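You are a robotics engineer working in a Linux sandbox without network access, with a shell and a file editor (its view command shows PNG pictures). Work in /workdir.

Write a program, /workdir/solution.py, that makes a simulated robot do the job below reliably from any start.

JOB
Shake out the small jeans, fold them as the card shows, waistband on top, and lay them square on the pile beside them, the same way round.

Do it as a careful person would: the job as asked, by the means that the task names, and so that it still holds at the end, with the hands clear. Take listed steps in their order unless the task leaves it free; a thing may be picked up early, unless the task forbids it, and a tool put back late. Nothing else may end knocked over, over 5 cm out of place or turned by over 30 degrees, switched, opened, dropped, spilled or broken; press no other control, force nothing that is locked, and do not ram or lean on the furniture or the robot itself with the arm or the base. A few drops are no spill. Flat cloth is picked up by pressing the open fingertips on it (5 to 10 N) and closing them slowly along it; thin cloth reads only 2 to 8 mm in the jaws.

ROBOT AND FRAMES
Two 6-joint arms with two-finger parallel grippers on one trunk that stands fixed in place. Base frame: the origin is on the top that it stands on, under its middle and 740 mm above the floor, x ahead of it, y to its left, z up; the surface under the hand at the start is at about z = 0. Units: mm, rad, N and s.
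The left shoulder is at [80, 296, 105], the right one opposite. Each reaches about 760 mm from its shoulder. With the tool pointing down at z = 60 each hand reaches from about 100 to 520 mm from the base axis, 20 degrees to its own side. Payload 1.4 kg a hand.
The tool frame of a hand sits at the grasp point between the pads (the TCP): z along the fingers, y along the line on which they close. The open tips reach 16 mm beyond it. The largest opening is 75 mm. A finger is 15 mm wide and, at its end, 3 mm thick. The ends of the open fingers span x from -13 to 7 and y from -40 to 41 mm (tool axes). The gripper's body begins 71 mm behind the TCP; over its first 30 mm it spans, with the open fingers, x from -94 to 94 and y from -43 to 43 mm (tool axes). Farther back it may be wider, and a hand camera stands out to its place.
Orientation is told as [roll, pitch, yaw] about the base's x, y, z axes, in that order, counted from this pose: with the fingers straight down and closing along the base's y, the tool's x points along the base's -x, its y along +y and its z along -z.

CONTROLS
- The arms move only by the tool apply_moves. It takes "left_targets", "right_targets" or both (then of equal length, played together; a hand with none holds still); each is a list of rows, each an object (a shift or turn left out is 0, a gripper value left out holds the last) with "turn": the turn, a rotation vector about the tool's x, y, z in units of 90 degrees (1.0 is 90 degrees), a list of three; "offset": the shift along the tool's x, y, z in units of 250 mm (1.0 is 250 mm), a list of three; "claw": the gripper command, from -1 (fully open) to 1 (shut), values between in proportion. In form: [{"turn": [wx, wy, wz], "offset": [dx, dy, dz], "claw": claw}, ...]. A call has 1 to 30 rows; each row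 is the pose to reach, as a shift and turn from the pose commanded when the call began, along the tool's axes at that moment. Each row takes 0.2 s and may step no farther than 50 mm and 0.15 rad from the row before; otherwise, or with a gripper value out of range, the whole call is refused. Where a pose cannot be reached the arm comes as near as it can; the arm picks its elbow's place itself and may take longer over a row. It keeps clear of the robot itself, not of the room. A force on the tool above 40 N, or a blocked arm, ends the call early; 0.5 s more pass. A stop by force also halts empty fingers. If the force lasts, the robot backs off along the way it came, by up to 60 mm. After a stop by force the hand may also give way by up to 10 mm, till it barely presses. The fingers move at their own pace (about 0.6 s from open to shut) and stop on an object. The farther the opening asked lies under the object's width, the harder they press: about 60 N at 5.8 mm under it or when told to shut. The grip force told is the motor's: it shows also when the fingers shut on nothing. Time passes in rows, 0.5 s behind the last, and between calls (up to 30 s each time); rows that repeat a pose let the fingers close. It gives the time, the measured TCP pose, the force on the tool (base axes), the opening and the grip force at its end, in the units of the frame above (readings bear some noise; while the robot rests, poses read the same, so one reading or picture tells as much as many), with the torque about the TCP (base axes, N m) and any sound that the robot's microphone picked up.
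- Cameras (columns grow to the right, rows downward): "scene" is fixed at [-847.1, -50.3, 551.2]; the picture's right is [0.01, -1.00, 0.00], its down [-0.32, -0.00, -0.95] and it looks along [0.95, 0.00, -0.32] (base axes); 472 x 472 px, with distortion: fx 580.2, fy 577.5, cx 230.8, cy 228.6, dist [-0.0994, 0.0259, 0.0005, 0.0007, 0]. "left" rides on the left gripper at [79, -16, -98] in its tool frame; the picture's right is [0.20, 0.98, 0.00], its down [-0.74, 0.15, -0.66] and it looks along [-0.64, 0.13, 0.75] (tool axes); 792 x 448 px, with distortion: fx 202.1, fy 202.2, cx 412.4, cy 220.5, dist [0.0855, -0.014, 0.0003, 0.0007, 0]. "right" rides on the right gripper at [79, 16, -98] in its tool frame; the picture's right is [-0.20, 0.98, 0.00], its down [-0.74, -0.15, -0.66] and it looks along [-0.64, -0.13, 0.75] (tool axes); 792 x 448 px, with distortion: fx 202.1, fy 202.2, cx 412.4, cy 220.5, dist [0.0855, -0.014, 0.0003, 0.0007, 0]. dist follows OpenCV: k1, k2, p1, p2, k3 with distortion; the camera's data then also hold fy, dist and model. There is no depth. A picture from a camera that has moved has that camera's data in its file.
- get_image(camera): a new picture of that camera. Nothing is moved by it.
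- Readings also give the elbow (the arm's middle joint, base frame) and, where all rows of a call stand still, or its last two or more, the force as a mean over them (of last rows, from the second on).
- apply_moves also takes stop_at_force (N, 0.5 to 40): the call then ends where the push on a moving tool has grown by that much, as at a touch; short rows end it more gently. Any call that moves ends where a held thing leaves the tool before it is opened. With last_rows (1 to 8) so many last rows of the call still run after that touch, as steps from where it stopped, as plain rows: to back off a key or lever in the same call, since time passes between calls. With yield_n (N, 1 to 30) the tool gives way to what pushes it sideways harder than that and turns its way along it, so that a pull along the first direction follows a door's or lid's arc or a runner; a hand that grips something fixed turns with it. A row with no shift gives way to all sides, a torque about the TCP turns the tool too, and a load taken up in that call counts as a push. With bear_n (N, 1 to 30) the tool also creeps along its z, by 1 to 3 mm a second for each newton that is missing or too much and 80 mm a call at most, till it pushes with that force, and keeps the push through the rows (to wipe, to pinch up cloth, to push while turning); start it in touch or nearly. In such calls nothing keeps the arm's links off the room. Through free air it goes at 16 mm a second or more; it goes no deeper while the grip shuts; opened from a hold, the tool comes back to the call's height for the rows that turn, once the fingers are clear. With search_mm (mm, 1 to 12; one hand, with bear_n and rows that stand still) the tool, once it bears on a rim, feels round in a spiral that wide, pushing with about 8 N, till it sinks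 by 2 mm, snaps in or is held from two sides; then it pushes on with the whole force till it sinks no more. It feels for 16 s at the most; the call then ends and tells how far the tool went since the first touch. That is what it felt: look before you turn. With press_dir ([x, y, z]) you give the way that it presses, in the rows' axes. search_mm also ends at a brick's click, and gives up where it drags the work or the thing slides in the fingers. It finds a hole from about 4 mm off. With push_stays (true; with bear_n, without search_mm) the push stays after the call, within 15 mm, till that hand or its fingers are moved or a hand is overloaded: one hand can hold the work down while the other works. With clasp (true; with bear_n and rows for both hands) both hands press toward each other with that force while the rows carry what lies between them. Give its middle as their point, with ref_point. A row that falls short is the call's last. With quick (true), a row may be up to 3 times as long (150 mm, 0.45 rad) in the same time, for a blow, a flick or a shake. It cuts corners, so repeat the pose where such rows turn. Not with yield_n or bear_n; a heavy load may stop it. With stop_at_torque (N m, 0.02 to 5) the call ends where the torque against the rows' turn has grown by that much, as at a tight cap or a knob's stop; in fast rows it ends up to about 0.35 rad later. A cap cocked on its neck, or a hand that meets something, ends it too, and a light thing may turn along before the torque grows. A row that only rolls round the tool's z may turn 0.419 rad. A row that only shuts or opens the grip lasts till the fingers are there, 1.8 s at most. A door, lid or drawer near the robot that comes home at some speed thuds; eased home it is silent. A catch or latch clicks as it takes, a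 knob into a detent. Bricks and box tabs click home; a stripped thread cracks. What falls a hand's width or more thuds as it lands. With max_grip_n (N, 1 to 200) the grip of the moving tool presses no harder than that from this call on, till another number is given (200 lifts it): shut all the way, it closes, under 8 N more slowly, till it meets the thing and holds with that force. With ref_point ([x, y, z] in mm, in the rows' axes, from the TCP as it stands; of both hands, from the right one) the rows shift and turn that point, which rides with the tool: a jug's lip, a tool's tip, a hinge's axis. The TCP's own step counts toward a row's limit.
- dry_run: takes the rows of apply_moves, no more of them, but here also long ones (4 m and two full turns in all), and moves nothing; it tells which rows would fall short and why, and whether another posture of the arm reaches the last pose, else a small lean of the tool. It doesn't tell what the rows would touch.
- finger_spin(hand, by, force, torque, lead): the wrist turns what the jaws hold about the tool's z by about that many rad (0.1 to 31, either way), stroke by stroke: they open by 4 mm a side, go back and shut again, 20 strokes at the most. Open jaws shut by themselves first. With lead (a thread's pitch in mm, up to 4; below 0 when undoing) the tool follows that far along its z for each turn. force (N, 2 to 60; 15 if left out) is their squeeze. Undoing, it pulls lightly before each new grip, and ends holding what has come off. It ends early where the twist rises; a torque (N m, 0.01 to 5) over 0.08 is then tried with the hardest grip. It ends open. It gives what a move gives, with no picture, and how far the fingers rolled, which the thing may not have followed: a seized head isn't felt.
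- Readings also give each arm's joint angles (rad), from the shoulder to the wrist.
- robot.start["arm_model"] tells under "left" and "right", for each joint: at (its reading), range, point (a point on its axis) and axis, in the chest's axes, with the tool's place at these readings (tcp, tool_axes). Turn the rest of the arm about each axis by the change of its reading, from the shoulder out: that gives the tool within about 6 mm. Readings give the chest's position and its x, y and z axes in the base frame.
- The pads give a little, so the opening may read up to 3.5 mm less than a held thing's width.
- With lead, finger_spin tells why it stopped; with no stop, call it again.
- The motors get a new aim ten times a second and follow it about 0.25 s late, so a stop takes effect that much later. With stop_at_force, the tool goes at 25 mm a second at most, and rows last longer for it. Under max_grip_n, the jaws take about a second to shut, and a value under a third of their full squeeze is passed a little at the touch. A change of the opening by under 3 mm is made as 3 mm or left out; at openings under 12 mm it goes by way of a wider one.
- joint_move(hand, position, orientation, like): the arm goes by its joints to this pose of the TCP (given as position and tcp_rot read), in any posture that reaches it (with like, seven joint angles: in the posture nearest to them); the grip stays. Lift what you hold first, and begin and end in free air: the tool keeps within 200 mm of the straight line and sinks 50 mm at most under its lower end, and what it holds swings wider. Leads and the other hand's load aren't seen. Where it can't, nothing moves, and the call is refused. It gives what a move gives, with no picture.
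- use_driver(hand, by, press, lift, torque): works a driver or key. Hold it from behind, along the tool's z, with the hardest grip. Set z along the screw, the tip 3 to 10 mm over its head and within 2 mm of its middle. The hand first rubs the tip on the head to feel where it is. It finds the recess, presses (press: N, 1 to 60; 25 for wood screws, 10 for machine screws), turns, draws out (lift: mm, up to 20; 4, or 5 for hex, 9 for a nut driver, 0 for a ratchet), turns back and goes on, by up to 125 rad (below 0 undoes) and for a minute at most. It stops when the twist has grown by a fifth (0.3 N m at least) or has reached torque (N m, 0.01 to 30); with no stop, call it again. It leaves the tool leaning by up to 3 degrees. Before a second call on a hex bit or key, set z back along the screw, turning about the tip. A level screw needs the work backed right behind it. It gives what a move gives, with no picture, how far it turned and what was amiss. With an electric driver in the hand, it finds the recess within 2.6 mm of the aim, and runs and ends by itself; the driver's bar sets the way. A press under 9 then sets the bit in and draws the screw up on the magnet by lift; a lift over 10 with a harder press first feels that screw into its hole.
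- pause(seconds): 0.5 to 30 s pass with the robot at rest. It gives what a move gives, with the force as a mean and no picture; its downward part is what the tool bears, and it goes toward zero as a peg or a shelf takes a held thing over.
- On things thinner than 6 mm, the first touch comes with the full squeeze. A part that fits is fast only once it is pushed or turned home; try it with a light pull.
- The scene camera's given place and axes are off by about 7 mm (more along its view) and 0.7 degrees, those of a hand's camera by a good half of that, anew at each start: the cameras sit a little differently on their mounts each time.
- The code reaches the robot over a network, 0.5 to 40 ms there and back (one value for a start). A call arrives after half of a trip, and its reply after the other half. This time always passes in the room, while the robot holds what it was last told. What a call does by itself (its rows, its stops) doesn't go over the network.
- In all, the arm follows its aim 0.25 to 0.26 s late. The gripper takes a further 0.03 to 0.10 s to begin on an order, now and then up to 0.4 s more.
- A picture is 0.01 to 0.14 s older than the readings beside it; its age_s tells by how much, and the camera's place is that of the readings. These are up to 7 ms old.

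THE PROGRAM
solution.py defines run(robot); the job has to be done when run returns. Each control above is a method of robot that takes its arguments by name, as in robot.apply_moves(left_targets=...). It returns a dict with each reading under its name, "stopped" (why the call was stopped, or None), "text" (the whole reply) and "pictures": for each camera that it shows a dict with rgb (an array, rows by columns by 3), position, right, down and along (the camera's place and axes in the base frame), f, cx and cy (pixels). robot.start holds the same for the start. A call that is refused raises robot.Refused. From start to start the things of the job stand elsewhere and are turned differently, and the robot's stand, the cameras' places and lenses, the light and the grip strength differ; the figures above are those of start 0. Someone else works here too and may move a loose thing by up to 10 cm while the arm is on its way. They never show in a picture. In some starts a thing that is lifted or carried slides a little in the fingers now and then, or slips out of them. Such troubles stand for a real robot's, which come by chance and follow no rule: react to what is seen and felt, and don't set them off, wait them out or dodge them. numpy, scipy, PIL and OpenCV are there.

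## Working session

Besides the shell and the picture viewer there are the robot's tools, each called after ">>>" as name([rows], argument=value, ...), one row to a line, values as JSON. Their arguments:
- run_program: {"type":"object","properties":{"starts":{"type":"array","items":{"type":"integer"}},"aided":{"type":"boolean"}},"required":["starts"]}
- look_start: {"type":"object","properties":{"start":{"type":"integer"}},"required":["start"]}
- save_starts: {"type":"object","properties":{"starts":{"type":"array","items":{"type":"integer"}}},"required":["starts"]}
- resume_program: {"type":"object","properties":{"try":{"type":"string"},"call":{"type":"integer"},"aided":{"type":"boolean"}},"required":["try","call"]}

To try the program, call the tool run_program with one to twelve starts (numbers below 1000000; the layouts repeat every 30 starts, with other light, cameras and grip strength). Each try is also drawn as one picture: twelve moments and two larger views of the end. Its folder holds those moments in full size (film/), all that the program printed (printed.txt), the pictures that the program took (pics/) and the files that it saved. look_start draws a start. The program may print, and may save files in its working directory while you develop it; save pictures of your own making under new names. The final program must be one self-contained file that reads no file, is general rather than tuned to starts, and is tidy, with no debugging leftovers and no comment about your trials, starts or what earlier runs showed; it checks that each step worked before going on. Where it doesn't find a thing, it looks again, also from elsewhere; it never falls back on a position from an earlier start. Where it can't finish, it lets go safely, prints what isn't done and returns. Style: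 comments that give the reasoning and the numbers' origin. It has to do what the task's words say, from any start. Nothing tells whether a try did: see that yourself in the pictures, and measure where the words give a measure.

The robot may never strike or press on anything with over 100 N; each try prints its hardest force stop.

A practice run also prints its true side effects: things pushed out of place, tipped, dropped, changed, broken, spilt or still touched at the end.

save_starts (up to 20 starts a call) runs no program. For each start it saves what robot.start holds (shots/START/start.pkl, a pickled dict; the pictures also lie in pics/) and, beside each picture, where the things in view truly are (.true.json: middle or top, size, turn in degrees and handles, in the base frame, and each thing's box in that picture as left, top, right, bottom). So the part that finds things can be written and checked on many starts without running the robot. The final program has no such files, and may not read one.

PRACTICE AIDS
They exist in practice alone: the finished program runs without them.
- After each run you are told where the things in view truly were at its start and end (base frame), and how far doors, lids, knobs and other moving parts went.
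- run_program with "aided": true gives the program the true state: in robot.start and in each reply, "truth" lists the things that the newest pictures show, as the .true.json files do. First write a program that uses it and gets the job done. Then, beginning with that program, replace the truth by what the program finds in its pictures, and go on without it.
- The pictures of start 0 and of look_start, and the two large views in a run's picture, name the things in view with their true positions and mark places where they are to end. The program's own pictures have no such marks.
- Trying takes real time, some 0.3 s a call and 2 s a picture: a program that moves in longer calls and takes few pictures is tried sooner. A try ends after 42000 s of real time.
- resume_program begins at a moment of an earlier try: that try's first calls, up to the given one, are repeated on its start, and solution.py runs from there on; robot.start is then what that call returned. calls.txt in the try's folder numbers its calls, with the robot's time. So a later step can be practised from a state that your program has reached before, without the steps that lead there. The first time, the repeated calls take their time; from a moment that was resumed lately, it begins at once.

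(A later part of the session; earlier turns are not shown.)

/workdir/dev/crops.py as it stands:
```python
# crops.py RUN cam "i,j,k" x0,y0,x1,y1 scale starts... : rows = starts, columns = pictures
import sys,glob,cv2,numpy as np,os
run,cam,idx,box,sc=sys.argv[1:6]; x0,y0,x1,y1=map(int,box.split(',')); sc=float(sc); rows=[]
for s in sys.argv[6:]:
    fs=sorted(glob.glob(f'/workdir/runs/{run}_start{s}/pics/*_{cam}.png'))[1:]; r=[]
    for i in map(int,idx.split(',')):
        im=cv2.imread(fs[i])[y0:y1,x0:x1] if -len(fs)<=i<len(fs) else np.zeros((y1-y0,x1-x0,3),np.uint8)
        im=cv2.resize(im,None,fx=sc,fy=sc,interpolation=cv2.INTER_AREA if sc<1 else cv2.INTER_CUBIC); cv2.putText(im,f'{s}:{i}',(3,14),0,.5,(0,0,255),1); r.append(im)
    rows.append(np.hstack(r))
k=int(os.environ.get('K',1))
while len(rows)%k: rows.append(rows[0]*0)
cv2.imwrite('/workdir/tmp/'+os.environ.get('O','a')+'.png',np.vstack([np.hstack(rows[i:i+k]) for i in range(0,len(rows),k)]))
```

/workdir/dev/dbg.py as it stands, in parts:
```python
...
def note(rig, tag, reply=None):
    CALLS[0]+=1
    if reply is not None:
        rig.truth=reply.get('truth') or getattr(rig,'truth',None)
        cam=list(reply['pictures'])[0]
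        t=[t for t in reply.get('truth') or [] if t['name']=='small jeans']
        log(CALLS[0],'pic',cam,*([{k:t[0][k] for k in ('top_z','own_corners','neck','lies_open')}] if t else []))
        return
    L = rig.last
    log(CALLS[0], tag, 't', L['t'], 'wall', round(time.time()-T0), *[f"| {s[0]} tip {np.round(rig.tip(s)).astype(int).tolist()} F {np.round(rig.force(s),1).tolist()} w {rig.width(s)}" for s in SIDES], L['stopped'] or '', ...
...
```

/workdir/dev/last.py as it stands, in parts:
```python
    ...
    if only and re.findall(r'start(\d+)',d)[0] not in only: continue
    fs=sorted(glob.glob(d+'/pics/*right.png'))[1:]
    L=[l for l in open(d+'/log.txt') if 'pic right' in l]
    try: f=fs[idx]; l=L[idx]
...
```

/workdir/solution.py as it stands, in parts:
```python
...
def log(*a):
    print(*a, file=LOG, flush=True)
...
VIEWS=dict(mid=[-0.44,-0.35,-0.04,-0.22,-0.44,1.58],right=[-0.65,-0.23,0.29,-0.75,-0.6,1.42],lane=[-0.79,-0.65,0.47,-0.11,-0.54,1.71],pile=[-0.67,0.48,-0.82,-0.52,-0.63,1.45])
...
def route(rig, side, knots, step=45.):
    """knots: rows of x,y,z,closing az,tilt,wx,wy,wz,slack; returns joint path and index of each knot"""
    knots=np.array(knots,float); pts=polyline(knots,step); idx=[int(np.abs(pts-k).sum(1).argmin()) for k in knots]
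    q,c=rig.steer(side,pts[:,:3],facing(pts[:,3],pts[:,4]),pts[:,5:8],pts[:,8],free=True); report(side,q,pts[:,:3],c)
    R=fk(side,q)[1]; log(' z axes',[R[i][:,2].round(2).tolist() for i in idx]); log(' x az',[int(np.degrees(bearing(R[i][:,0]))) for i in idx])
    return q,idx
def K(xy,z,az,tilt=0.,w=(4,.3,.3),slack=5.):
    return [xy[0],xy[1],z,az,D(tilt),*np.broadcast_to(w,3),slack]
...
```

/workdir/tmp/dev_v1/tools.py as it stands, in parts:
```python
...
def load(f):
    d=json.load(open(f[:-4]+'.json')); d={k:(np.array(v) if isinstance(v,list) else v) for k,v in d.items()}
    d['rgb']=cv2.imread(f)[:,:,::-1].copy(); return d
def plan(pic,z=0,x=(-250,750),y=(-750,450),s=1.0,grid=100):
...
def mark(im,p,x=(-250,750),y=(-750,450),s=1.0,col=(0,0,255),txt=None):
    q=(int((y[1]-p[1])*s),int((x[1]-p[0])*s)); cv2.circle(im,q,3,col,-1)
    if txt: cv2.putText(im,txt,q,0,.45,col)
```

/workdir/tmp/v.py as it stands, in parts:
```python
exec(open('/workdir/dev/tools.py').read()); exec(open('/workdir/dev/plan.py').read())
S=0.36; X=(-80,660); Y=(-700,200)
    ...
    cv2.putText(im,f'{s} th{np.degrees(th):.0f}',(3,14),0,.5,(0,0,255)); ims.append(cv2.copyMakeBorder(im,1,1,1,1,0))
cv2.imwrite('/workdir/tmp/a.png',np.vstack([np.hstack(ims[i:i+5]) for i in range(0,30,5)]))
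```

```bash
cd /workdir
tail -n 12 solution.py | cut -c1-120
```

```text
    if V>=8:
        look(rig,'mid'); c1,c2,neck=waist_truth(rig); w=unit(neck-c1); n=left_of(w); g=(neck-w*15 if V%2 else (c1+neck)/
        T,E=np.array([335,-395.]),np.array([140,60.]); c=near(bearing(T-E),az); f=-1 if V>=10 else 1; c=near(c+(f<0)*np.
        q,i=route(rig,side,start_knots(g,4,az)+[K((g+T)/2,430,(az+c)/2,0,(.5,.1,.2),15),K(T,655,c,f*60,firm,6),K(E,130,c
        pinch(rig,side,q,50.); rig.follow({side:q[:i[4]+1]}); shake(rig,side); rig.picture('scene'); rig.follow({side:q[
        look(rig,'mid'); return
    b,ab,fb=find_hem(ch,b,ab); a,aa,fa=find_hem(ch,H([288,-368]),th+D(-68),30,.2); log('hem a',a,aa,fa,'hem b',b,ab,fb)
    if V>=4: a,aa,b,ab=b,ab,a,aa
    move_hem(rig,b,ab,a,aa); ch=Chart(look(rig,'right')); a,aa,fa=find_hem(ch,a,aa,30,.3); log('both',a,aa,fa)
    al=D(-64); hang_fold(rig,a,aa,np.array([140,50.]),al); look(rig,'mid')
    edge=fold_waist(rig,al); look(rig,'mid')
    carry(rig,edge,al,[0,15][V%2]); look(rig,'pile')
```

>>> run_program(starts=[8,42,78,112,128,162,198,232,248,282,318,352], aided=true)

```text
start 8: the program crashed; ended at 103 s after 27 calls; force stops 0; side effects: kid jeans is still touched; picture: runs/011_start8/film.png
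truly, at the start (base frame, mm): small jeans middle [217.0, -124.0, 19.0], its own corners (two of the hem, then the upper outer ends) [[230.0, -415.0, 10.0], [313.0, -148.0, 5.0], [301.0, -153.0, 8.0], [206.0, -82.0, 2.0]], the middle of its top edge [288.0, -58.0, 3.0], 39% lying open; folded small jeans middle [529.0, -516.0, 64.0], turned -45.0 degrees; folded small jeans middle [520.0, -519.0, 39.0], turned -44.0 degrees; jeans folding card middle [588.0, -82.0, 133.0], turned -44.0 degrees; folded small jeans middle [531.0, -516.0, 13.0], turned -46.0 degrees
truly, at the end (base frame, mm): small jeans middle [257.0, -155.0, 14.0], its own corners (two of the hem, then the upper outer ends) [[251.0, -295.0, 57.0], [273.0, -261.0, 24.0], [187.0, -40.0, 9.0], [119.0, 84.0, 3.0]], the middle of its top edge [217.0, 55.0, 2.0], 47% lying open; jeans folding card middle [588.0, -82.0, 133.0], turned -44.0 degrees
Traceback (most recent call last):
  File "solution.py", line 613, in run
    edge=fold_waist(rig,al); look(rig,'mid')
  File "solution.py", line 592, in fold_waist
    pinch(rig,side,q,55.); rig.follow({side:q[:i[-3]+1]},35); let_go(rig,side,q[i[-3]+1:],35)
    ~~~~~^^^^^^^^^^^^^^^^
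  File "solution.py", line 553, in pinch
    rig.play({side:[q[1],shifted(side,q[0],10*UP),q[0],P,P]+[(P,w) for w in np.linspace(opening,0,7)[1:]]+[P]})
    ~~~~~~~~^^^^^^^^^^^^^^^^^^^^^^^^^^^^^^^^^^^^^^^^^^^^^^^^^^^^^^^^^^^^^^^^^^^^^^^^^^^^^^^^^^^^^^^^^^^^^^^^^^^
  File "solution.py", line 394, in play
    raise Trouble(fault)
<run_path>.Trouble: stopped in row 10 (right hand): the held thing left the tool; the commanded pose is now the measured one

start 42: the program ran to its end; ended at 140 s after 41 calls; force stops 0; side effects: none; picture: runs/011_start42/film.png
truly, at the start (base frame, mm): small jeans middle [217.0, -128.0, 19.0], its own corners (two of the hem, then the upper outer ends) [[225.0, -419.0, 10.0], [312.0, -153.0, 5.0], [301.0, -158.0, 8.0], [207.0, -86.0, 2.0]], the middle of its top edge [290.0, -63.0, 3.0], 39% lying open; folded small jeans middle [529.0, -516.0, 64.0], turned -45.0 degrees; folded small jeans middle [520.0, -519.0, 39.0], turned -44.0 degrees; folded small jeans middle [531.0, -516.0, 13.0], turned -46.0 degrees; jeans folding card middle [578.0, -46.0, 133.0], turned -45.0 degrees
truly, at the end (base frame, mm): small jeans middle [407.0, -427.0, 48.0], its own corners (two of the hem, then the upper outer ends) [[321.0, -346.0, 19.0], [245.0, -284.0, 4.0], [441.0, -451.0, 90.0], [621.0, -474.0, 110.0]], the middle of its top edge [534.0, -426.0, 80.0], 40% lying open; folded small jeans middle [529.0, -516.0, 64.0], turned -45.0 degrees; folded small jeans middle [520.0, -519.0, 39.0], turned -44.0 degrees; folded small jeans middle [531.0, -516.0, 13.0], turned -46.0 degrees

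start 78: the program ran to its end; ended at 140 s after 41 calls; force stops 0; side effects: none; picture: runs/011_start78/film.png
truly, at the start (base frame, mm): small jeans middle [207.0, -163.0, 19.0], its own corners (two of the hem, then the upper outer ends) [[234.0, -453.0, 10.0], [304.0, -182.0, 5.0], [293.0, -188.0, 8.0], [194.0, -122.0, 2.0]], the middle of its top edge [275.0, -94.0, 3.0], 39% lying open; folded small jeans middle [494.0, -481.0, 64.0], turned -45.0 degrees; folded small jeans middle [484.0, -484.0, 39.0], turned -44.0 degrees; folded small jeans middle [495.0, -481.0, 13.0], turned -46.0 degrees; jeans folding card middle [532.0, -3.0, 133.0], turned -45.0 degrees
truly, at the end (base frame, mm): small jeans middle [440.0, -466.0, 87.0], its own corners (two of the hem, then the upper outer ends) [[354.0, -488.0, 82.0], [232.0, -490.0, 17.0], [559.0, -410.0, 79.0], [449.0, -367.0, 93.0]], the middle of its top edge [554.0, -357.0, 107.0], 24% lying open; folded small jeans middle [498.0, -488.0, 64.0], turned -48.0 degrees; folded small jeans middle [491.0, -488.0, 39.0], turned -46.0 degrees; folded small jeans middle [501.0, -487.0, 13.0], turned -49.0 degrees

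start 112: the program ran to its end; ended at 125 s after 41 calls; force stops 0; side effects: none; picture: runs/011_start112/film.png
truly, at the start (base frame, mm): small jeans middle [228.0, -111.0, 19.0], its own corners (two of the hem, then the upper outer ends) [[234.0, -402.0, 10.0], [323.0, -138.0, 5.0], [312.0, -142.0, 8.0], [219.0, -70.0, 2.0]], the middle of its top edge [301.0, -47.0, 3.0], 39% lying open; folded small jeans middle [494.0, -481.0, 64.0], turned -45.0 degrees; folded small jeans middle [484.0, -484.0, 39.0], turned -44.0 degrees; jeans folding card middle [532.0, -91.0, 133.0], turned -49.0 degrees; folded small jeans middle [495.0, -481.0, 13.0], turned -46.0 degrees
truly, at the end (base frame, mm): small jeans middle [474.0, -482.0, 83.0], its own corners (two of the hem, then the upper outer ends) [[410.0, -524.0, 90.0], [357.0, -462.0, 26.0], [528.0, -434.0, 81.0], [491.0, -406.0, 89.0]], the middle of its top edge [590.0, -412.0, 111.0], 25% lying open; folded small jeans middle [494.0, -481.0, 64.0], turned -45.0 degrees; folded small jeans middle [484.0, -484.0, 39.0], turned -44.0 degrees; folded small jeans middle [495.0, -481.0, 13.0], turned -46.0 degrees

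start 128: the program ran to its end; ended at 139 s after 41 calls; force stops 0; side effects: none; picture: runs/011_start128/film.png
truly, at the start (base frame, mm): small jeans middle [217.0, -124.0, 19.0], its own corners (two of the hem, then the upper outer ends) [[230.0, -415.0, 10.0], [313.0, -148.0, 5.0], [301.0, -153.0, 8.0], [206.0, -82.0, 2.0]], the middle of its top edge [288.0, -58.0, 3.0], 39% lying open; folded small jeans middle [529.0, -516.0, 64.0], turned -45.0 degrees; folded small jeans middle [520.0, -519.0, 39.0], turned -44.0 degrees; jeans folding card middle [588.0, -82.0, 133.0], turned -44.0 degrees; folded small jeans middle [531.0, -516.0, 13.0], turned -46.0 degrees
truly, at the end (base frame, mm): small jeans middle [469.0, -436.0, 54.0], its own corners (two of the hem, then the upper outer ends) [[382.0, -468.0, 34.0], [397.0, -359.0, 2.0], [485.0, -484.0, 107.0], [628.0, -504.0, 113.0]], the middle of its top edge [576.0, -449.0, 124.0], 32% lying open; folded small jeans middle [529.0, -516.0, 64.0], turned -45.0 degrees; folded small jeans middle [520.0, -519.0, 39.0], turned -44.0 degrees; folded small jeans middle [531.0, -516.0, 13.0], turned -46.0 degrees

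start 162: the program ran to its end; ended at 136 s after 41 calls; force stops 0; side effects: none; picture: runs/011_start162/film.png
truly, at the start (base frame, mm): small jeans middle [217.0, -128.0, 19.0], its own corners (two of the hem, then the upper outer ends) [[225.0, -419.0, 10.0], [312.0, -153.0, 5.0], [301.0, -158.0, 8.0], [207.0, -86.0, 2.0]], the middle of its top edge [290.0, -63.0, 3.0], 39% lying open; folded small jeans middle [529.0, -516.0, 64.0], turned -45.0 degrees; folded small jeans middle [520.0, -519.0, 39.0], turned -44.0 degrees; folded small jeans middle [531.0, -516.0, 13.0], turned -46.0 degrees; jeans folding card middle [578.0, -46.0, 133.0], turned -45.0 degrees
truly, at the end (base frame, mm): small jeans middle [427.0, -459.0, 57.0], its own corners (two of the hem, then the upper outer ends) [[293.0, -393.0, 3.0], [375.0, -462.0, 29.0], [583.0, -397.0, 79.0], [511.0, -448.0, 79.0]], the middle of its top edge [594.0, -419.0, 103.0], 29% lying open; folded small jeans middle [529.0, -516.0, 64.0], turned -45.0 degrees; folded small jeans middle [520.0, -519.0, 39.0], turned -44.0 degrees; folded small jeans middle [531.0, -516.0, 13.0], turned -46.0 degrees

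start 198: the program crashed; ended at 111 s after 33 calls; force stops 1, the hardest at 80 N; side effects: kid jeans is still touched; picture: runs/011_start198/film.png
truly, at the start (base frame, mm): small jeans middle [207.0, -163.0, 19.0], its own corners (two of the hem, then the upper outer ends) [[234.0, -453.0, 10.0], [304.0, -182.0, 5.0], [293.0, -188.0, 8.0], [194.0, -122.0, 2.0]], the middle of its top edge [275.0, -94.0, 3.0], 39% lying open; folded small jeans middle [494.0, -481.0, 64.0], turned -45.0 degrees; folded small jeans middle [484.0, -484.0, 39.0], turned -44.0 degrees; folded small jeans middle [495.0, -481.0, 13.0], turned -46.0 degrees; jeans folding card middle [532.0, -3.0, 133.0], turned -45.0 degrees
truly, at the end (base frame, mm): small jeans middle [316.0, -245.0, 15.0], its own corners (two of the hem, then the upper outer ends) [[200.0, -349.0, 10.0], [282.0, -329.0, 29.0], [507.0, -350.0, 4.0], [478.0, -237.0, 1.0]], the middle of its top edge [493.0, -230.0, 12.0], 42% lying open; folded small jeans middle [480.0, -474.0, 39.0], turned -49.0 degrees; folded small jeans middle [485.0, -480.0, 64.0], turned -52.0 degrees; folded small jeans middle [502.0, -490.0, 13.0], turned -50.0 degrees; jeans folding card middle [532.0, -3.0, 133.0], turned -45.0 degrees
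Traceback (most recent call last):
  File "solution.py", line 614, in run
    carry(rig,edge,al,[0,15][V%2]); look(rig,'pile')
    ~~~~~^^^^^^^^^^^^^^^^^^^^^^^^^
  File "solution.py", line 597, in carry
    pinch(rig,side,q,75.,9); rig.follow({side:q[:i[3]+1]}); rig.picture('scene'); rig.picture('left'); rig.follow({side:q[i[3]:i[-3]+1]},35); rig.picture('right'); let_go(rig,side,q[i[-3]+1:],50)
    ~~~~~^^^^^^^^^^^^^^^^^^
  File "solution.py", line 553, in pinch
    rig.play({side:[q[1],shifted(side,q[0],10*UP),q[0],P,P]+[(P,w) for w in np.linspace(opening,0,7)[1:]]+[P]})
    ~~~~~~~~^^^^^^^^^^^^^^^^^^^^^^^^^^^^^^^^^^^^^^^^^^^^^^^^^^^^^^^^^^^^^^^^^^^^^^^^^^^^^^^^^^^^^^^^^^^^^^^^^^^
  File "solution.py", line 394, in play
    raise Trouble(fault)
<run_path>.Trouble: stopped in row 11 (right hand): the force on the tool passed its limit at 80 N (the readings are from after the stop); the commanded pose is now the measured one

start 232: the program ran to its end; ended at 132 s after 41 calls; force stops 0; side effects: none; picture: runs/011_start232/film.png
truly, at the start (base frame, mm): small jeans middle [228.0, -111.0, 19.0], its own corners (two of the hem, then the upper outer ends) [[234.0, -402.0, 10.0], [323.0, -138.0, 5.0], [312.0, -142.0, 8.0], [219.0, -70.0, 2.0]], the middle of its top edge [301.0, -47.0, 3.0], 39% lying open; folded small jeans middle [494.0, -481.0, 64.0], turned -45.0 degrees; folded small jeans middle [484.0, -484.0, 39.0], turned -44.0 degrees; jeans folding card middle [532.0, -91.0, 133.0], turned -49.0 degrees; folded small jeans middle [495.0, -481.0, 13.0], turned -46.0 degrees
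truly, at the end (base frame, mm): small jeans middle [319.0, -347.0, 19.0], its own corners (two of the hem, then the upper outer ends) [[337.0, -410.0, 17.0], [341.0, -377.0, 2.0], [248.0, -140.0, 13.0], [139.0, -326.0, 20.0]], the middle of its top edge [179.0, -234.0, 5.0], 37% lying open; folded small jeans middle [516.0, -489.0, 64.0], turned -28.0 degrees; folded small jeans middle [499.0, -490.0, 39.0], turned -39.0 degrees; folded small jeans middle [505.0, -487.0, 13.0], turned -41.0 degrees

start 248: the program ran to its end; ended at 67 s after 20 calls; force stops 0; side effects: none; picture: runs/011_start248/film.png
truly, at the start (base frame, mm): small jeans middle [217.0, -124.0, 19.0], its own corners (two of the hem, then the upper outer ends) [[230.0, -415.0, 10.0], [313.0, -148.0, 5.0], [301.0, -153.0, 8.0], [206.0, -82.0, 2.0]], the middle of its top edge [288.0, -58.0, 3.0], 39% lying open; folded small jeans middle [529.0, -516.0, 64.0], turned -45.0 degrees; folded small jeans middle [520.0, -519.0, 39.0], turned -44.0 degrees; jeans folding card middle [588.0, -82.0, 133.0], turned -44.0 degrees; folded small jeans middle [531.0, -516.0, 13.0], turned -46.0 degrees
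truly, at the end (base frame, mm): small jeans middle [291.0, -85.0, 20.0], its own corners (two of the hem, then the upper outer ends) [[357.0, -360.0, 7.0], [404.0, -272.0, 14.0], [136.0, 128.0, 16.0], [240.0, 40.0, 3.0]], the middle of its top edge [258.0, 105.0, 3.0], 41% lying open; folded small jeans middle [529.0, -516.0, 64.0], turned -45.0 degrees; jeans folding card middle [588.0, -82.0, 133.0], turned -44.0 degrees; folded small jeans middle [520.0, -519.0, 39.0], turned -44.0 degrees; folded small jeans middle [531.0, -516.0, 13.0], turned -46.0 degrees

start 282: the program ran to its end; ended at 75 s after 20 calls; force stops 0; side effects: none; picture: runs/011_start282/film.png
truly, at the start (base frame, mm): small jeans middle [217.0, -128.0, 19.0], its own corners (two of the hem, then the upper outer ends) [[225.0, -419.0, 10.0], [312.0, -153.0, 5.0], [301.0, -158.0, 8.0], [207.0, -86.0, 2.0]], the middle of its top edge [290.0, -63.0, 3.0], 39% lying open; folded small jeans middle [529.0, -516.0, 64.0], turned -45.0 degrees; folded small jeans middle [520.0, -519.0, 39.0], turned -44.0 degrees; folded small jeans middle [531.0, -516.0, 13.0], turned -46.0 degrees; jeans folding card middle [578.0, -46.0, 133.0], turned -45.0 degrees
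truly, at the end (base frame, mm): small jeans middle [308.0, -76.0, 22.0], its own corners (two of the hem, then the upper outer ends) [[416.0, -349.0, 2.0], [408.0, -116.0, 1.0], [306.0, 26.0, 8.0], [278.0, -111.0, 20.0]], the middle of its top edge [252.0, -14.0, 11.0], 41% lying open; folded small jeans middle [529.0, -516.0, 64.0], turned -45.0 degrees; folded small jeans middle [520.0, -519.0, 39.0], turned -44.0 degrees; jeans folding card middle [578.0, -46.0, 133.0], turned -45.0 degrees; folded small jeans middle [531.0, -516.0, 13.0], turned -46.0 degrees

start 318: the program crashed; ended at 34 s after 11 calls; force stops 0; side effects: kid jeans is still touched; picture: runs/011_start318/film.png
truly, at the start (base frame, mm): small jeans middle [207.0, -163.0, 19.0], its own corners (two of the hem, then the upper outer ends) [[234.0, -453.0, 10.0], [304.0, -182.0, 5.0], [293.0, -188.0, 8.0], [194.0, -122.0, 2.0]], the middle of its top edge [275.0, -94.0, 3.0], 39% lying open; folded small jeans middle [494.0, -481.0, 64.0], turned -45.0 degrees; folded small jeans middle [484.0, -484.0, 39.0], turned -44.0 degrees; folded small jeans middle [495.0, -481.0, 13.0], turned -46.0 degrees; jeans folding card middle [532.0, -3.0, 133.0], turned -45.0 degrees
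truly, at the end (base frame, mm): small jeans middle [225.0, -185.0, 15.0], its own corners (two of the hem, then the upper outer ends) [[235.0, -453.0, 10.0], [286.0, -297.0, 25.0], [288.0, -183.0, 7.0], [194.0, -122.0, 2.0]], the middle of its top edge [277.0, -94.0, 4.0], 42% lying open; jeans folding card middle [532.0, -3.0, 133.0], turned -45.0 degrees; folded small jeans middle [484.0, -484.0, 39.0], turned -44.0 degrees; folded small jeans middle [494.0, -481.0, 64.0], turned -45.0 degrees; folded small jeans middle [495.0, -481.0, 13.0], turned -46.0 degrees
Traceback (most recent call last):
  File "solution.py", line 607, in run
    pinch(rig,side,q,50.); rig.follow({side:q[:i[4]+1]}); shake(rig,side); rig.picture('scene'); rig.follow({side:q[i[4]:i[5]+1]},40); let_go(rig,side,q[i[5]+1:])
    ~~~~~^^^^^^^^^^^^^^^^
  File "solution.py", line 553, in pinch
    rig.play({side:[q[1],shifted(side,q[0],10*UP),q[0],P,P]+[(P,w) for w in np.linspace(opening,0,7)[1:]]+[P]})
    ~~~~~~~~^^^^^^^^^^^^^^^^^^^^^^^^^^^^^^^^^^^^^^^^^^^^^^^^^^^^^^^^^^^^^^^^^^^^^^^^^^^^^^^^^^^^^^^^^^^^^^^^^^^
  File "solution.py", line 394, in play
    raise Trouble(fault)
<run_path>.Trouble: stopped in row 9 (right hand): the held thing left the tool; the commanded pose is now the measured one

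start 352: the program ran to its end; ended at 65 s after 19 calls; force stops 0; side effects: none; picture: runs/011_start352/film.png
truly, at the start (base frame, mm): small jeans middle [228.0, -111.0, 19.0], its own corners (two of the hem, then the upper outer ends) [[234.0, -402.0, 10.0], [323.0, -138.0, 5.0], [312.0, -142.0, 8.0], [219.0, -70.0, 2.0]], the middle of its top edge [301.0, -47.0, 3.0], 39% lying open; folded small jeans middle [494.0, -481.0, 64.0], turned -45.0 degrees; folded small jeans middle [484.0, -484.0, 39.0], turned -44.0 degrees; jeans folding card middle [532.0, -91.0, 133.0], turned -49.0 degrees; folded small jeans middle [495.0, -481.0, 13.0], turned -46.0 degrees
truly, at the end (base frame, mm): small jeans middle [369.0, -187.0, 27.0], its own corners (two of the hem, then the upper outer ends) [[372.0, -404.0, 2.0], [487.0, -241.0, 12.0], [335.0, -48.0, 2.0], [376.0, -217.0, 6.0]], the middle of its top edge [407.0, -146.0, 3.0], 35% lying open; folded small jeans middle [494.0, -481.0, 64.0], turned -45.0 degrees; folded small jeans middle [484.0, -484.0, 39.0], turned -44.0 degrees; jeans folding card middle [532.0, -91.0, 133.0], turned -49.0 degrees; folded small jeans middle [495.0, -481.0, 13.0], turned -46.0 degrees
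```

```bash
cd /workdir; cat > dev/grid.py <<'E'
# grid.py RUN "k1,k2,.." starts... : plan views (rows=starts, cols=k-th right picture) with truth marks. env O,S,B (box x0,x1,y0,y1),K,Z
exec(open('/workdir/dev/tools.py').read())
run=sys.argv[1]; ks=list(map(int,sys.argv[2].split(','))); S=float(os.environ.get('S',.55)); b=list(map(int,os.environ.get('B','40,520,-520,140').split(','))); X,Y=b[:2],b[2:]
rows=[]
for s in sys.argv[3:]:
    d=glob.glob(f'/workdir/runs/{run}_*start{s}')[0]; fs=[f for f in sorted(glob.glob(d+'/pics/*right.png')) if '/000_' not in f]; L=[l for l in open(d+'/log.txt') if 'pic right' in l]; r=[]
    for k in ks:
        if not -len(fs)<=k<len(fs): r.append(np.zeros((len(np.arange(X[1],X[0],-1/S)),len(np.arange(Y[1],Y[0],-1/S)),3),np.uint8)); continue
        im=plan(load(fs[k]),z=float(os.environ.get('Z',10)),x=X,y=Y,s=S,grid=0); l=L[k]
        if '{' in l:
            t=eval(l[l.index('{'):])
            for q,c in zip(t['own_corners']+[t['neck']],[(0,255,0),(255,255,0),(0,0,255),(255,0,255),(0,255,255)]): mark(im,q,X,Y,S,c)
        cv2.putText(im,f'{s}:{k}',(5,16),0,.5,(0,0,255),2); r.append(im)
    rows.append(np.hstack(r))
K=int(os.environ.get('K',1))
while len(rows)%K: rows.append(rows[0]*0)
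cv2.imwrite('/workdir/tmp/'+os.environ.get('O','a')+'.png',np.vstack([np.hstack(rows[i:i+K]) for i in range(0,len(rows),K)]))
E
python3 dev/grid.py 011 0,1,2,3 8 42 78 112;  O=b python3 dev/grid.py 011 0,1,2,3 128 162 198 232; for s in 8 42 78 112 128 162 198 232 248 282 318 352; do echo $s $(grep -E "HELD" runs/011_start$s/log.txt | cut -c6-) $(grep -E "^hem a |^both" runs/011_start$s/log.txt | sed -E 's/([0-9]\.[0-9]{2})[0-9]*/\1/g'); done
```

```text
8 4.0 6.3 8.6 hem a [ 285.93 -398.97 ] -1.26 0.96 hem b [ 357.33 -311.09] -0.75 0.47 both [ 287.93 -401.97 ] -1.26 0.90
42 6.0 0.0 4.5 4.5 2.5 hem a [ 268.27 -391.70] -1.28 0.93 hem b [ 332.54 -312.05] -0.95 0.39 both [ 268.27 -390.70] -1.26 0.93
78 7.0 7.4 7.0 8.2 7.8 hem a [ 283.08 -457.06] -1.19 0.95 hem b [ 347.76 -298.98] -0.65 0.55 both [ 308.08 -464.06] -0.83 0.56
112 6.6 8.2 7.3 8.9 8.2 hem a [ 279.25 -399.60] -1.22 0.97 hem b [ 347.07 -228.62] 0.13 0.65 both [ 299.25 -425.60] -1.04 0.59
128 6.2 3.5 7.5 7.5 6.0 hem a [ 284.93 -394.97 ] -1.26 0.98 hem b [ 354.33 -257.09] 0.22 0.46 both [ 377.33 -260.09] -0.01 0.53
162 5.9 4.3 8.6 5.9 6.6 hem a [ 274.27 -391.70] -1.28 0.98 hem b [ 333.54 -295.05] -0.89 0.37 both [ 361.54 -297.05] -0.73 0.38
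198 5.3 0.0 2.9 2.6 hem a [ 288.08 -467.06] -1.21 0.94 hem b [ 347.76 -303.98] -0.49 0.65 both [ 350.76 -307.98] -0.43 0.64
232 7.0 2.9 8.6 3.9 0.0 hem a [ 281.25 -399.60] -1.22 0.99 hem b [ 375.07 -245.62] 0.17 0.48 both [ 402.07 -231.62] 0.57 0.56
248 4.3 3.8
282 6.2 7.8
318 6.0
352 6.4 7.6
```

View /workdir/tmp/a.png

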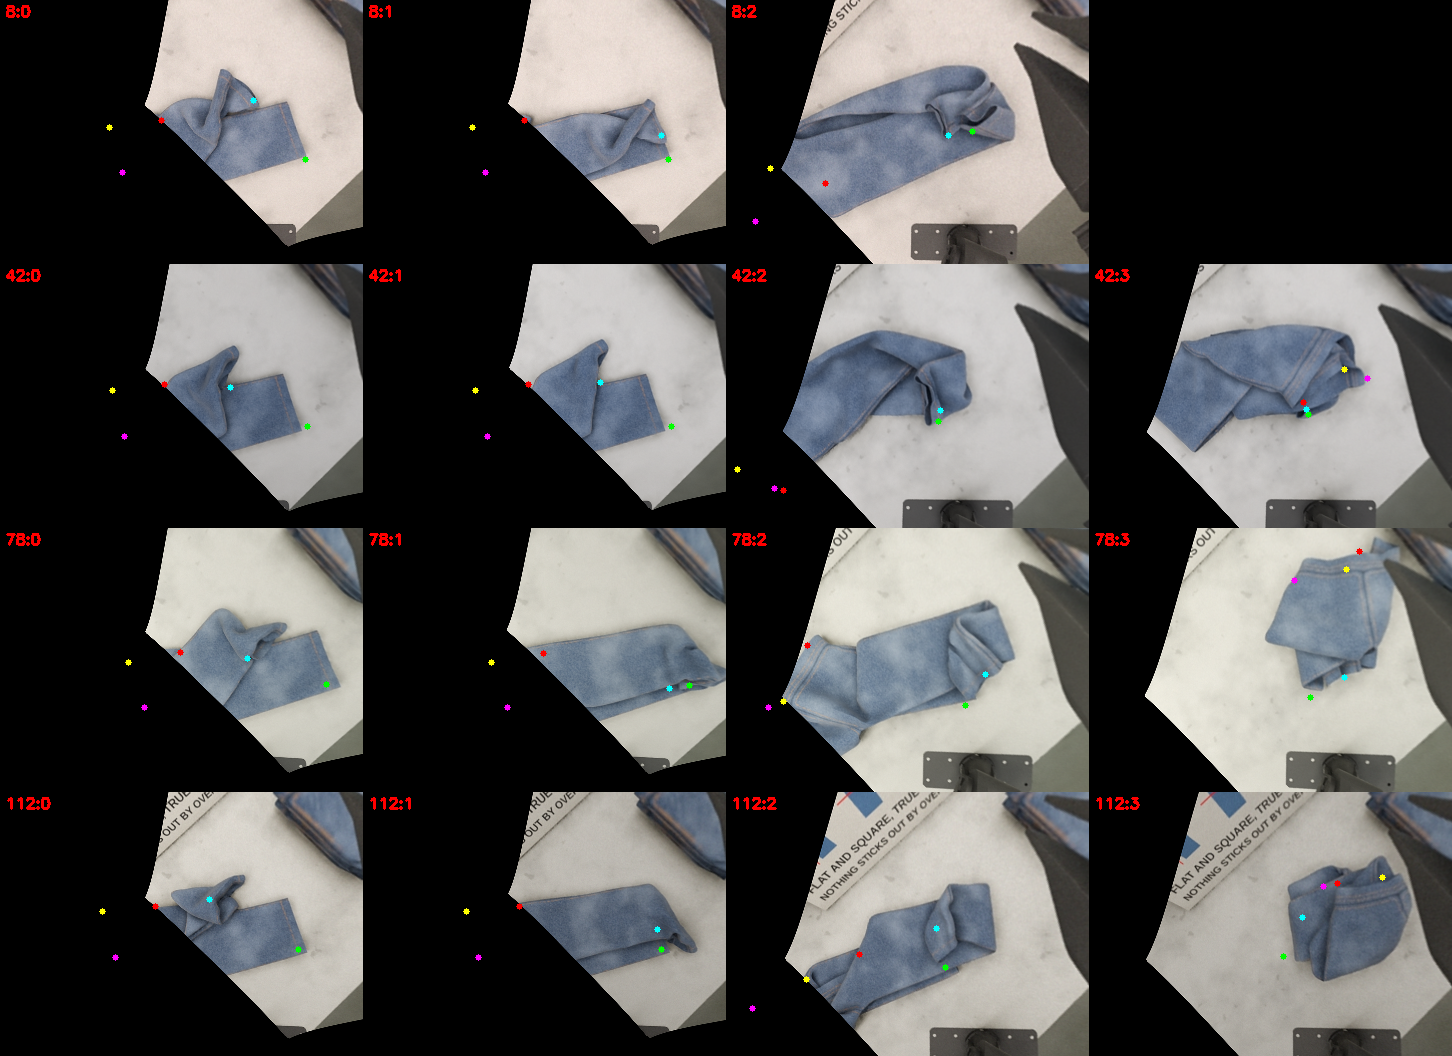

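View /workdir/tmp/b.png

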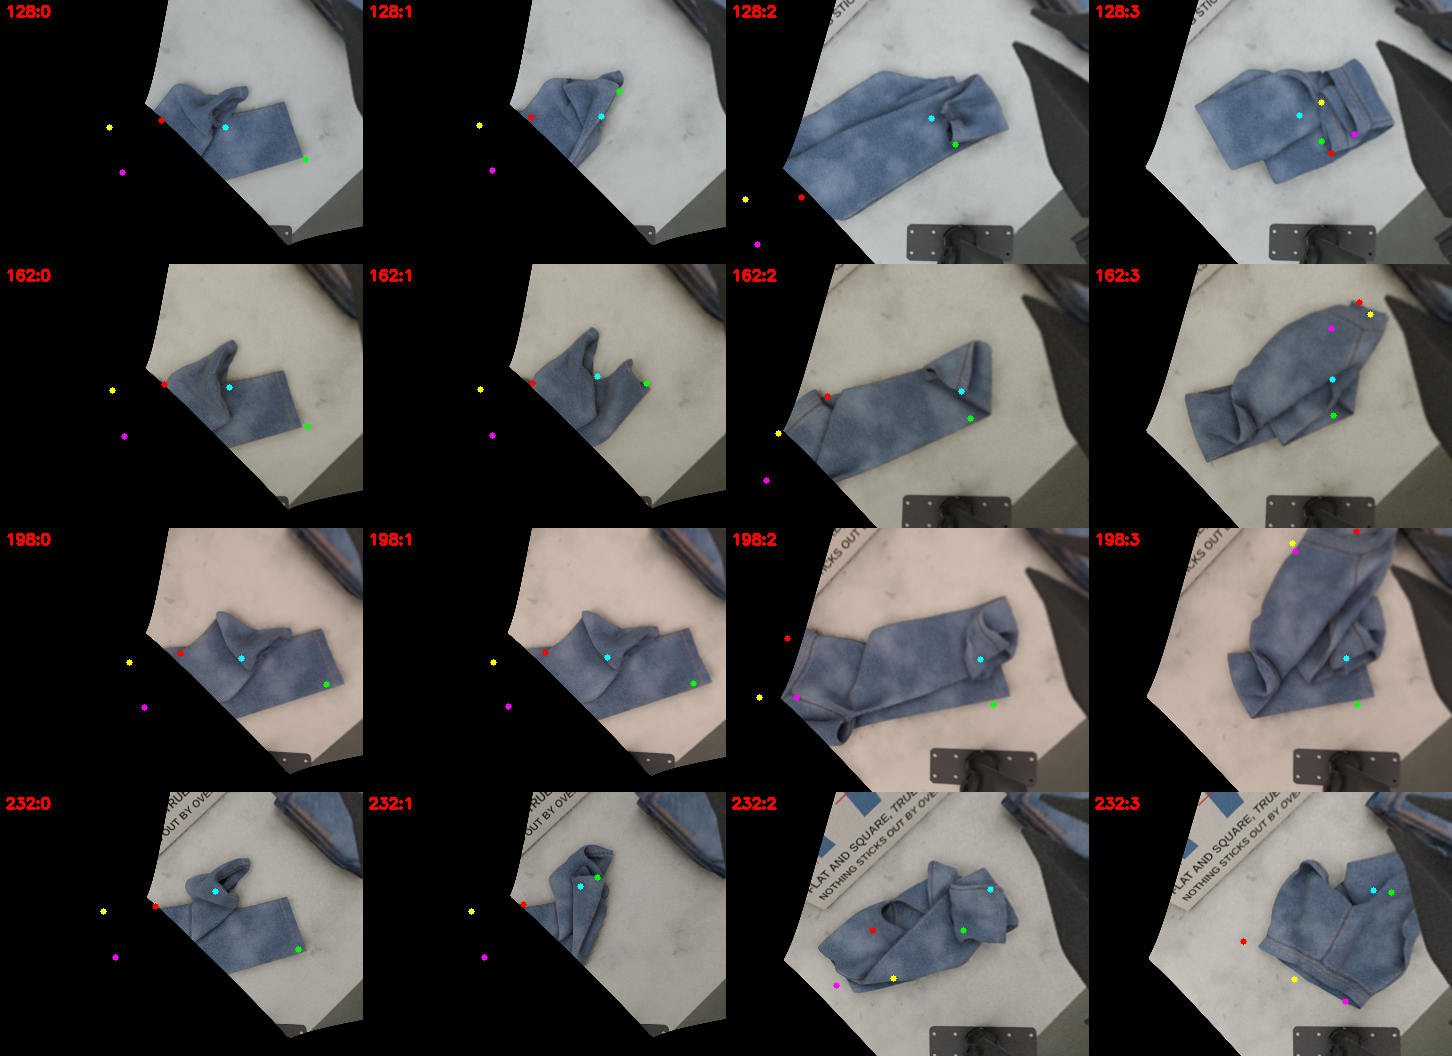

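```bash
cd /workdir; K=4 python3 dev/crops.py 011 scene 1 110,0,440,380 1.0 8 42 78 112 128 162 198 232; K=2 O=b B=40,520,-520,200 python3 dev/grid.py 011 1,2 248 282 318 352; K=3 O=c python3 dev/crops.py 011 scene 0 110,0,472,380 1.0 248 282 352; python3 -c "
import cv2,numpy as np
a,b=[cv2.imread(f'/workdir/tmp/{n}.png') for n in 'bc']; W=max(a.shape[1],b.shape[1])
cv2.imwrite('/workdir/tmp/b.png',np.vstack([cv2.copyMakeBorder(i,0,0,0,W-i.shape[1],0) for i in (a,b)]))"
```

```text
(no output)
```

View /workdir/tmp/a.png

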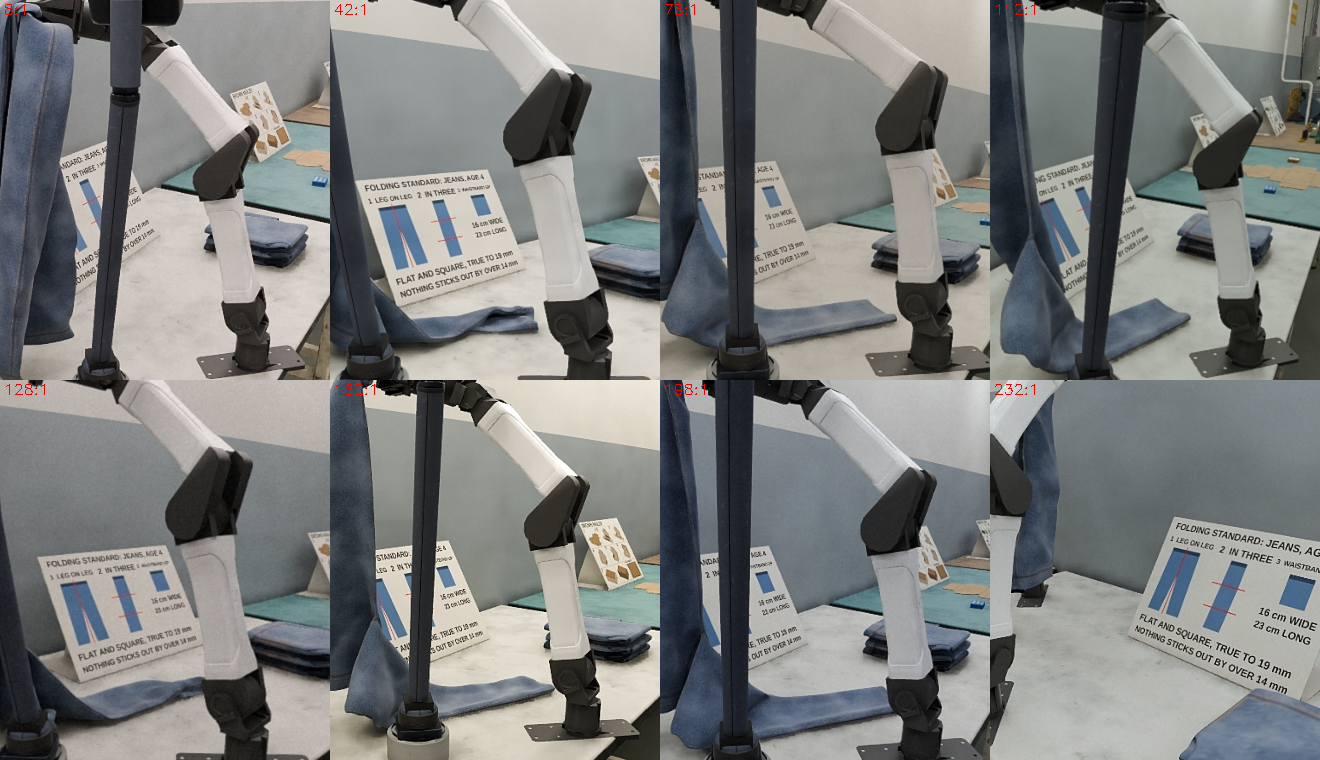

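View /workdir/tmp/b.png

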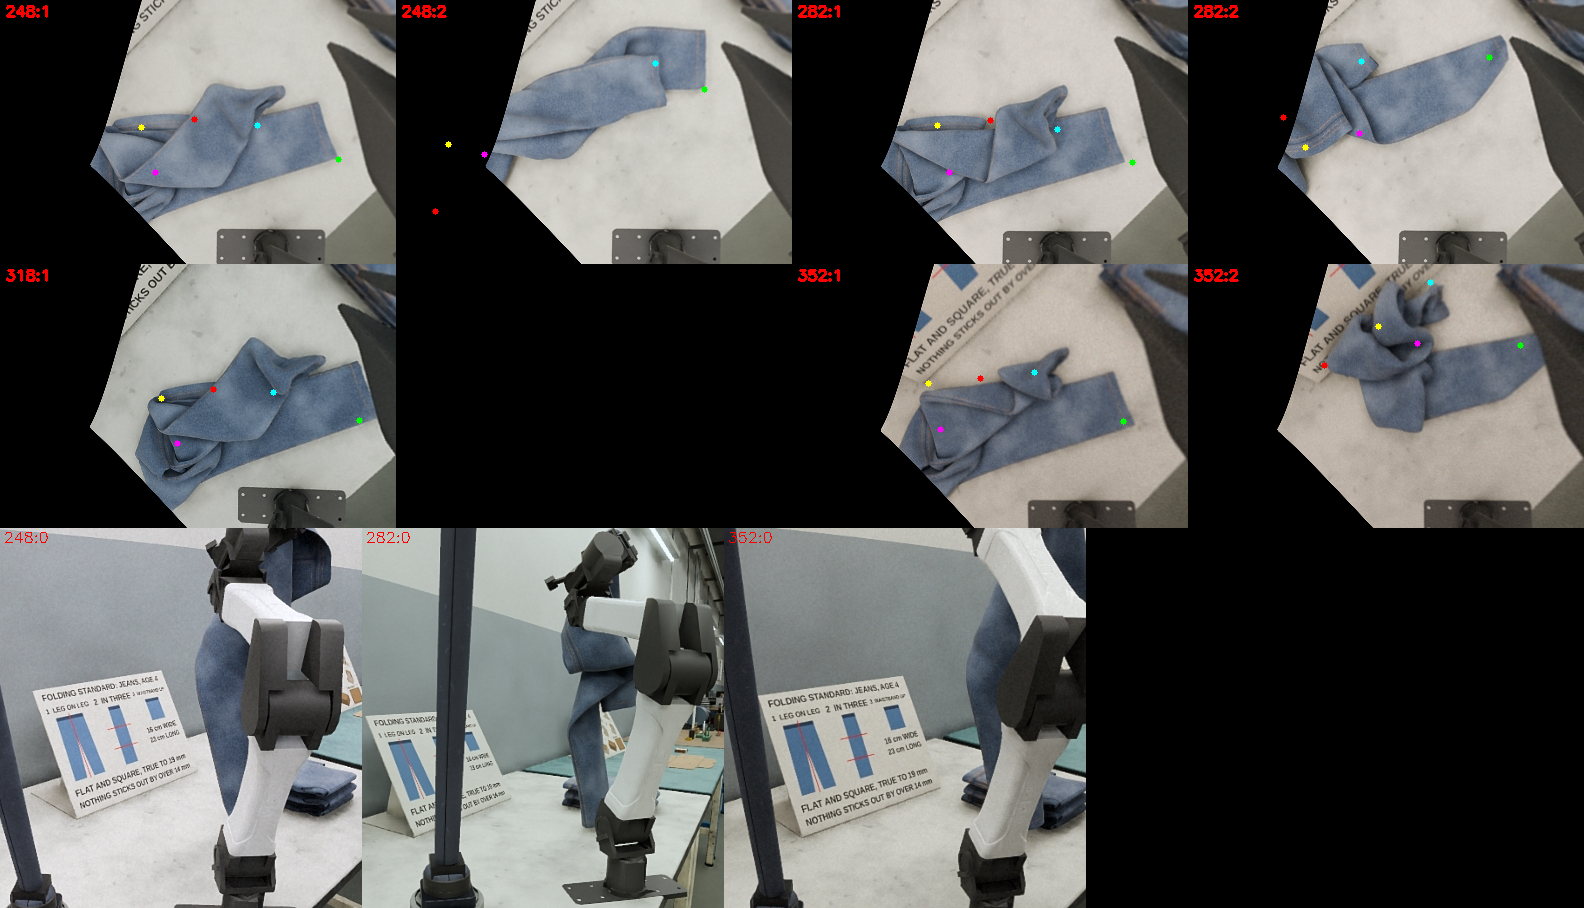

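```bash
cd /workdir
cat > tmp/v.py <<'E'
exec(open('/workdir/dev/tools.py').read())
ims=[]
for f in sorted(glob.glob('/workdir/runs/011_start112/pics/*right.png')):
    p=load(f); print(os.path.basename(f),p['position'],p['along'],[k for k in p if k not in('rgb','position','along','right','down')] if not ims else '')
    im=plan(p,z=0,x=(-60,660),y=(-700,200),s=.5,grid=0)
    g=cv2.cvtColor(im,cv2.COLOR_BGR2GRAY).astype(np.float32); h=(cv2.GaussianBlur(g,(0,0),1)-cv2.GaussianBlur(g,(0,0),5))*18+128
    ims.append(np.clip(h,0,255).astype(np.uint8))
cv2.imwrite('/workdir/tmp/a.png',np.vstack([np.hstack(ims[:3]),np.hstack([ims[3],ims[4],ims[-1]])]))
E
python3 tmp/v.py
```

```text
000_right.png [ 320.2 -281.1  222.6] [ 0.62 -0.13 -0.77] ['f', 'cx', 'cy', 'fy', 'dist', 'model', 'age_s']
010_right.png [ 340.1 -332.4  356.1] [ 0.41 -0.46 -0.79] 
018_right.png [ 340.2 -337.7  358.6] [ 0.4  -0.46 -0.79] 
034_right.png [ 298.1 -257.   440. ] [ 0.28 -0.42 -0.86] 
043_right.png [ 295.3 -257.3  443.2] [ 0.28 -0.42 -0.86] 
051_right.png [ 469.6 -373.4  211.2] [ 0.7  -0.34 -0.62] 
055_right.png [ 459.5 -435.9  437.2] [ 0.5  -0.51 -0.7 ] 
```

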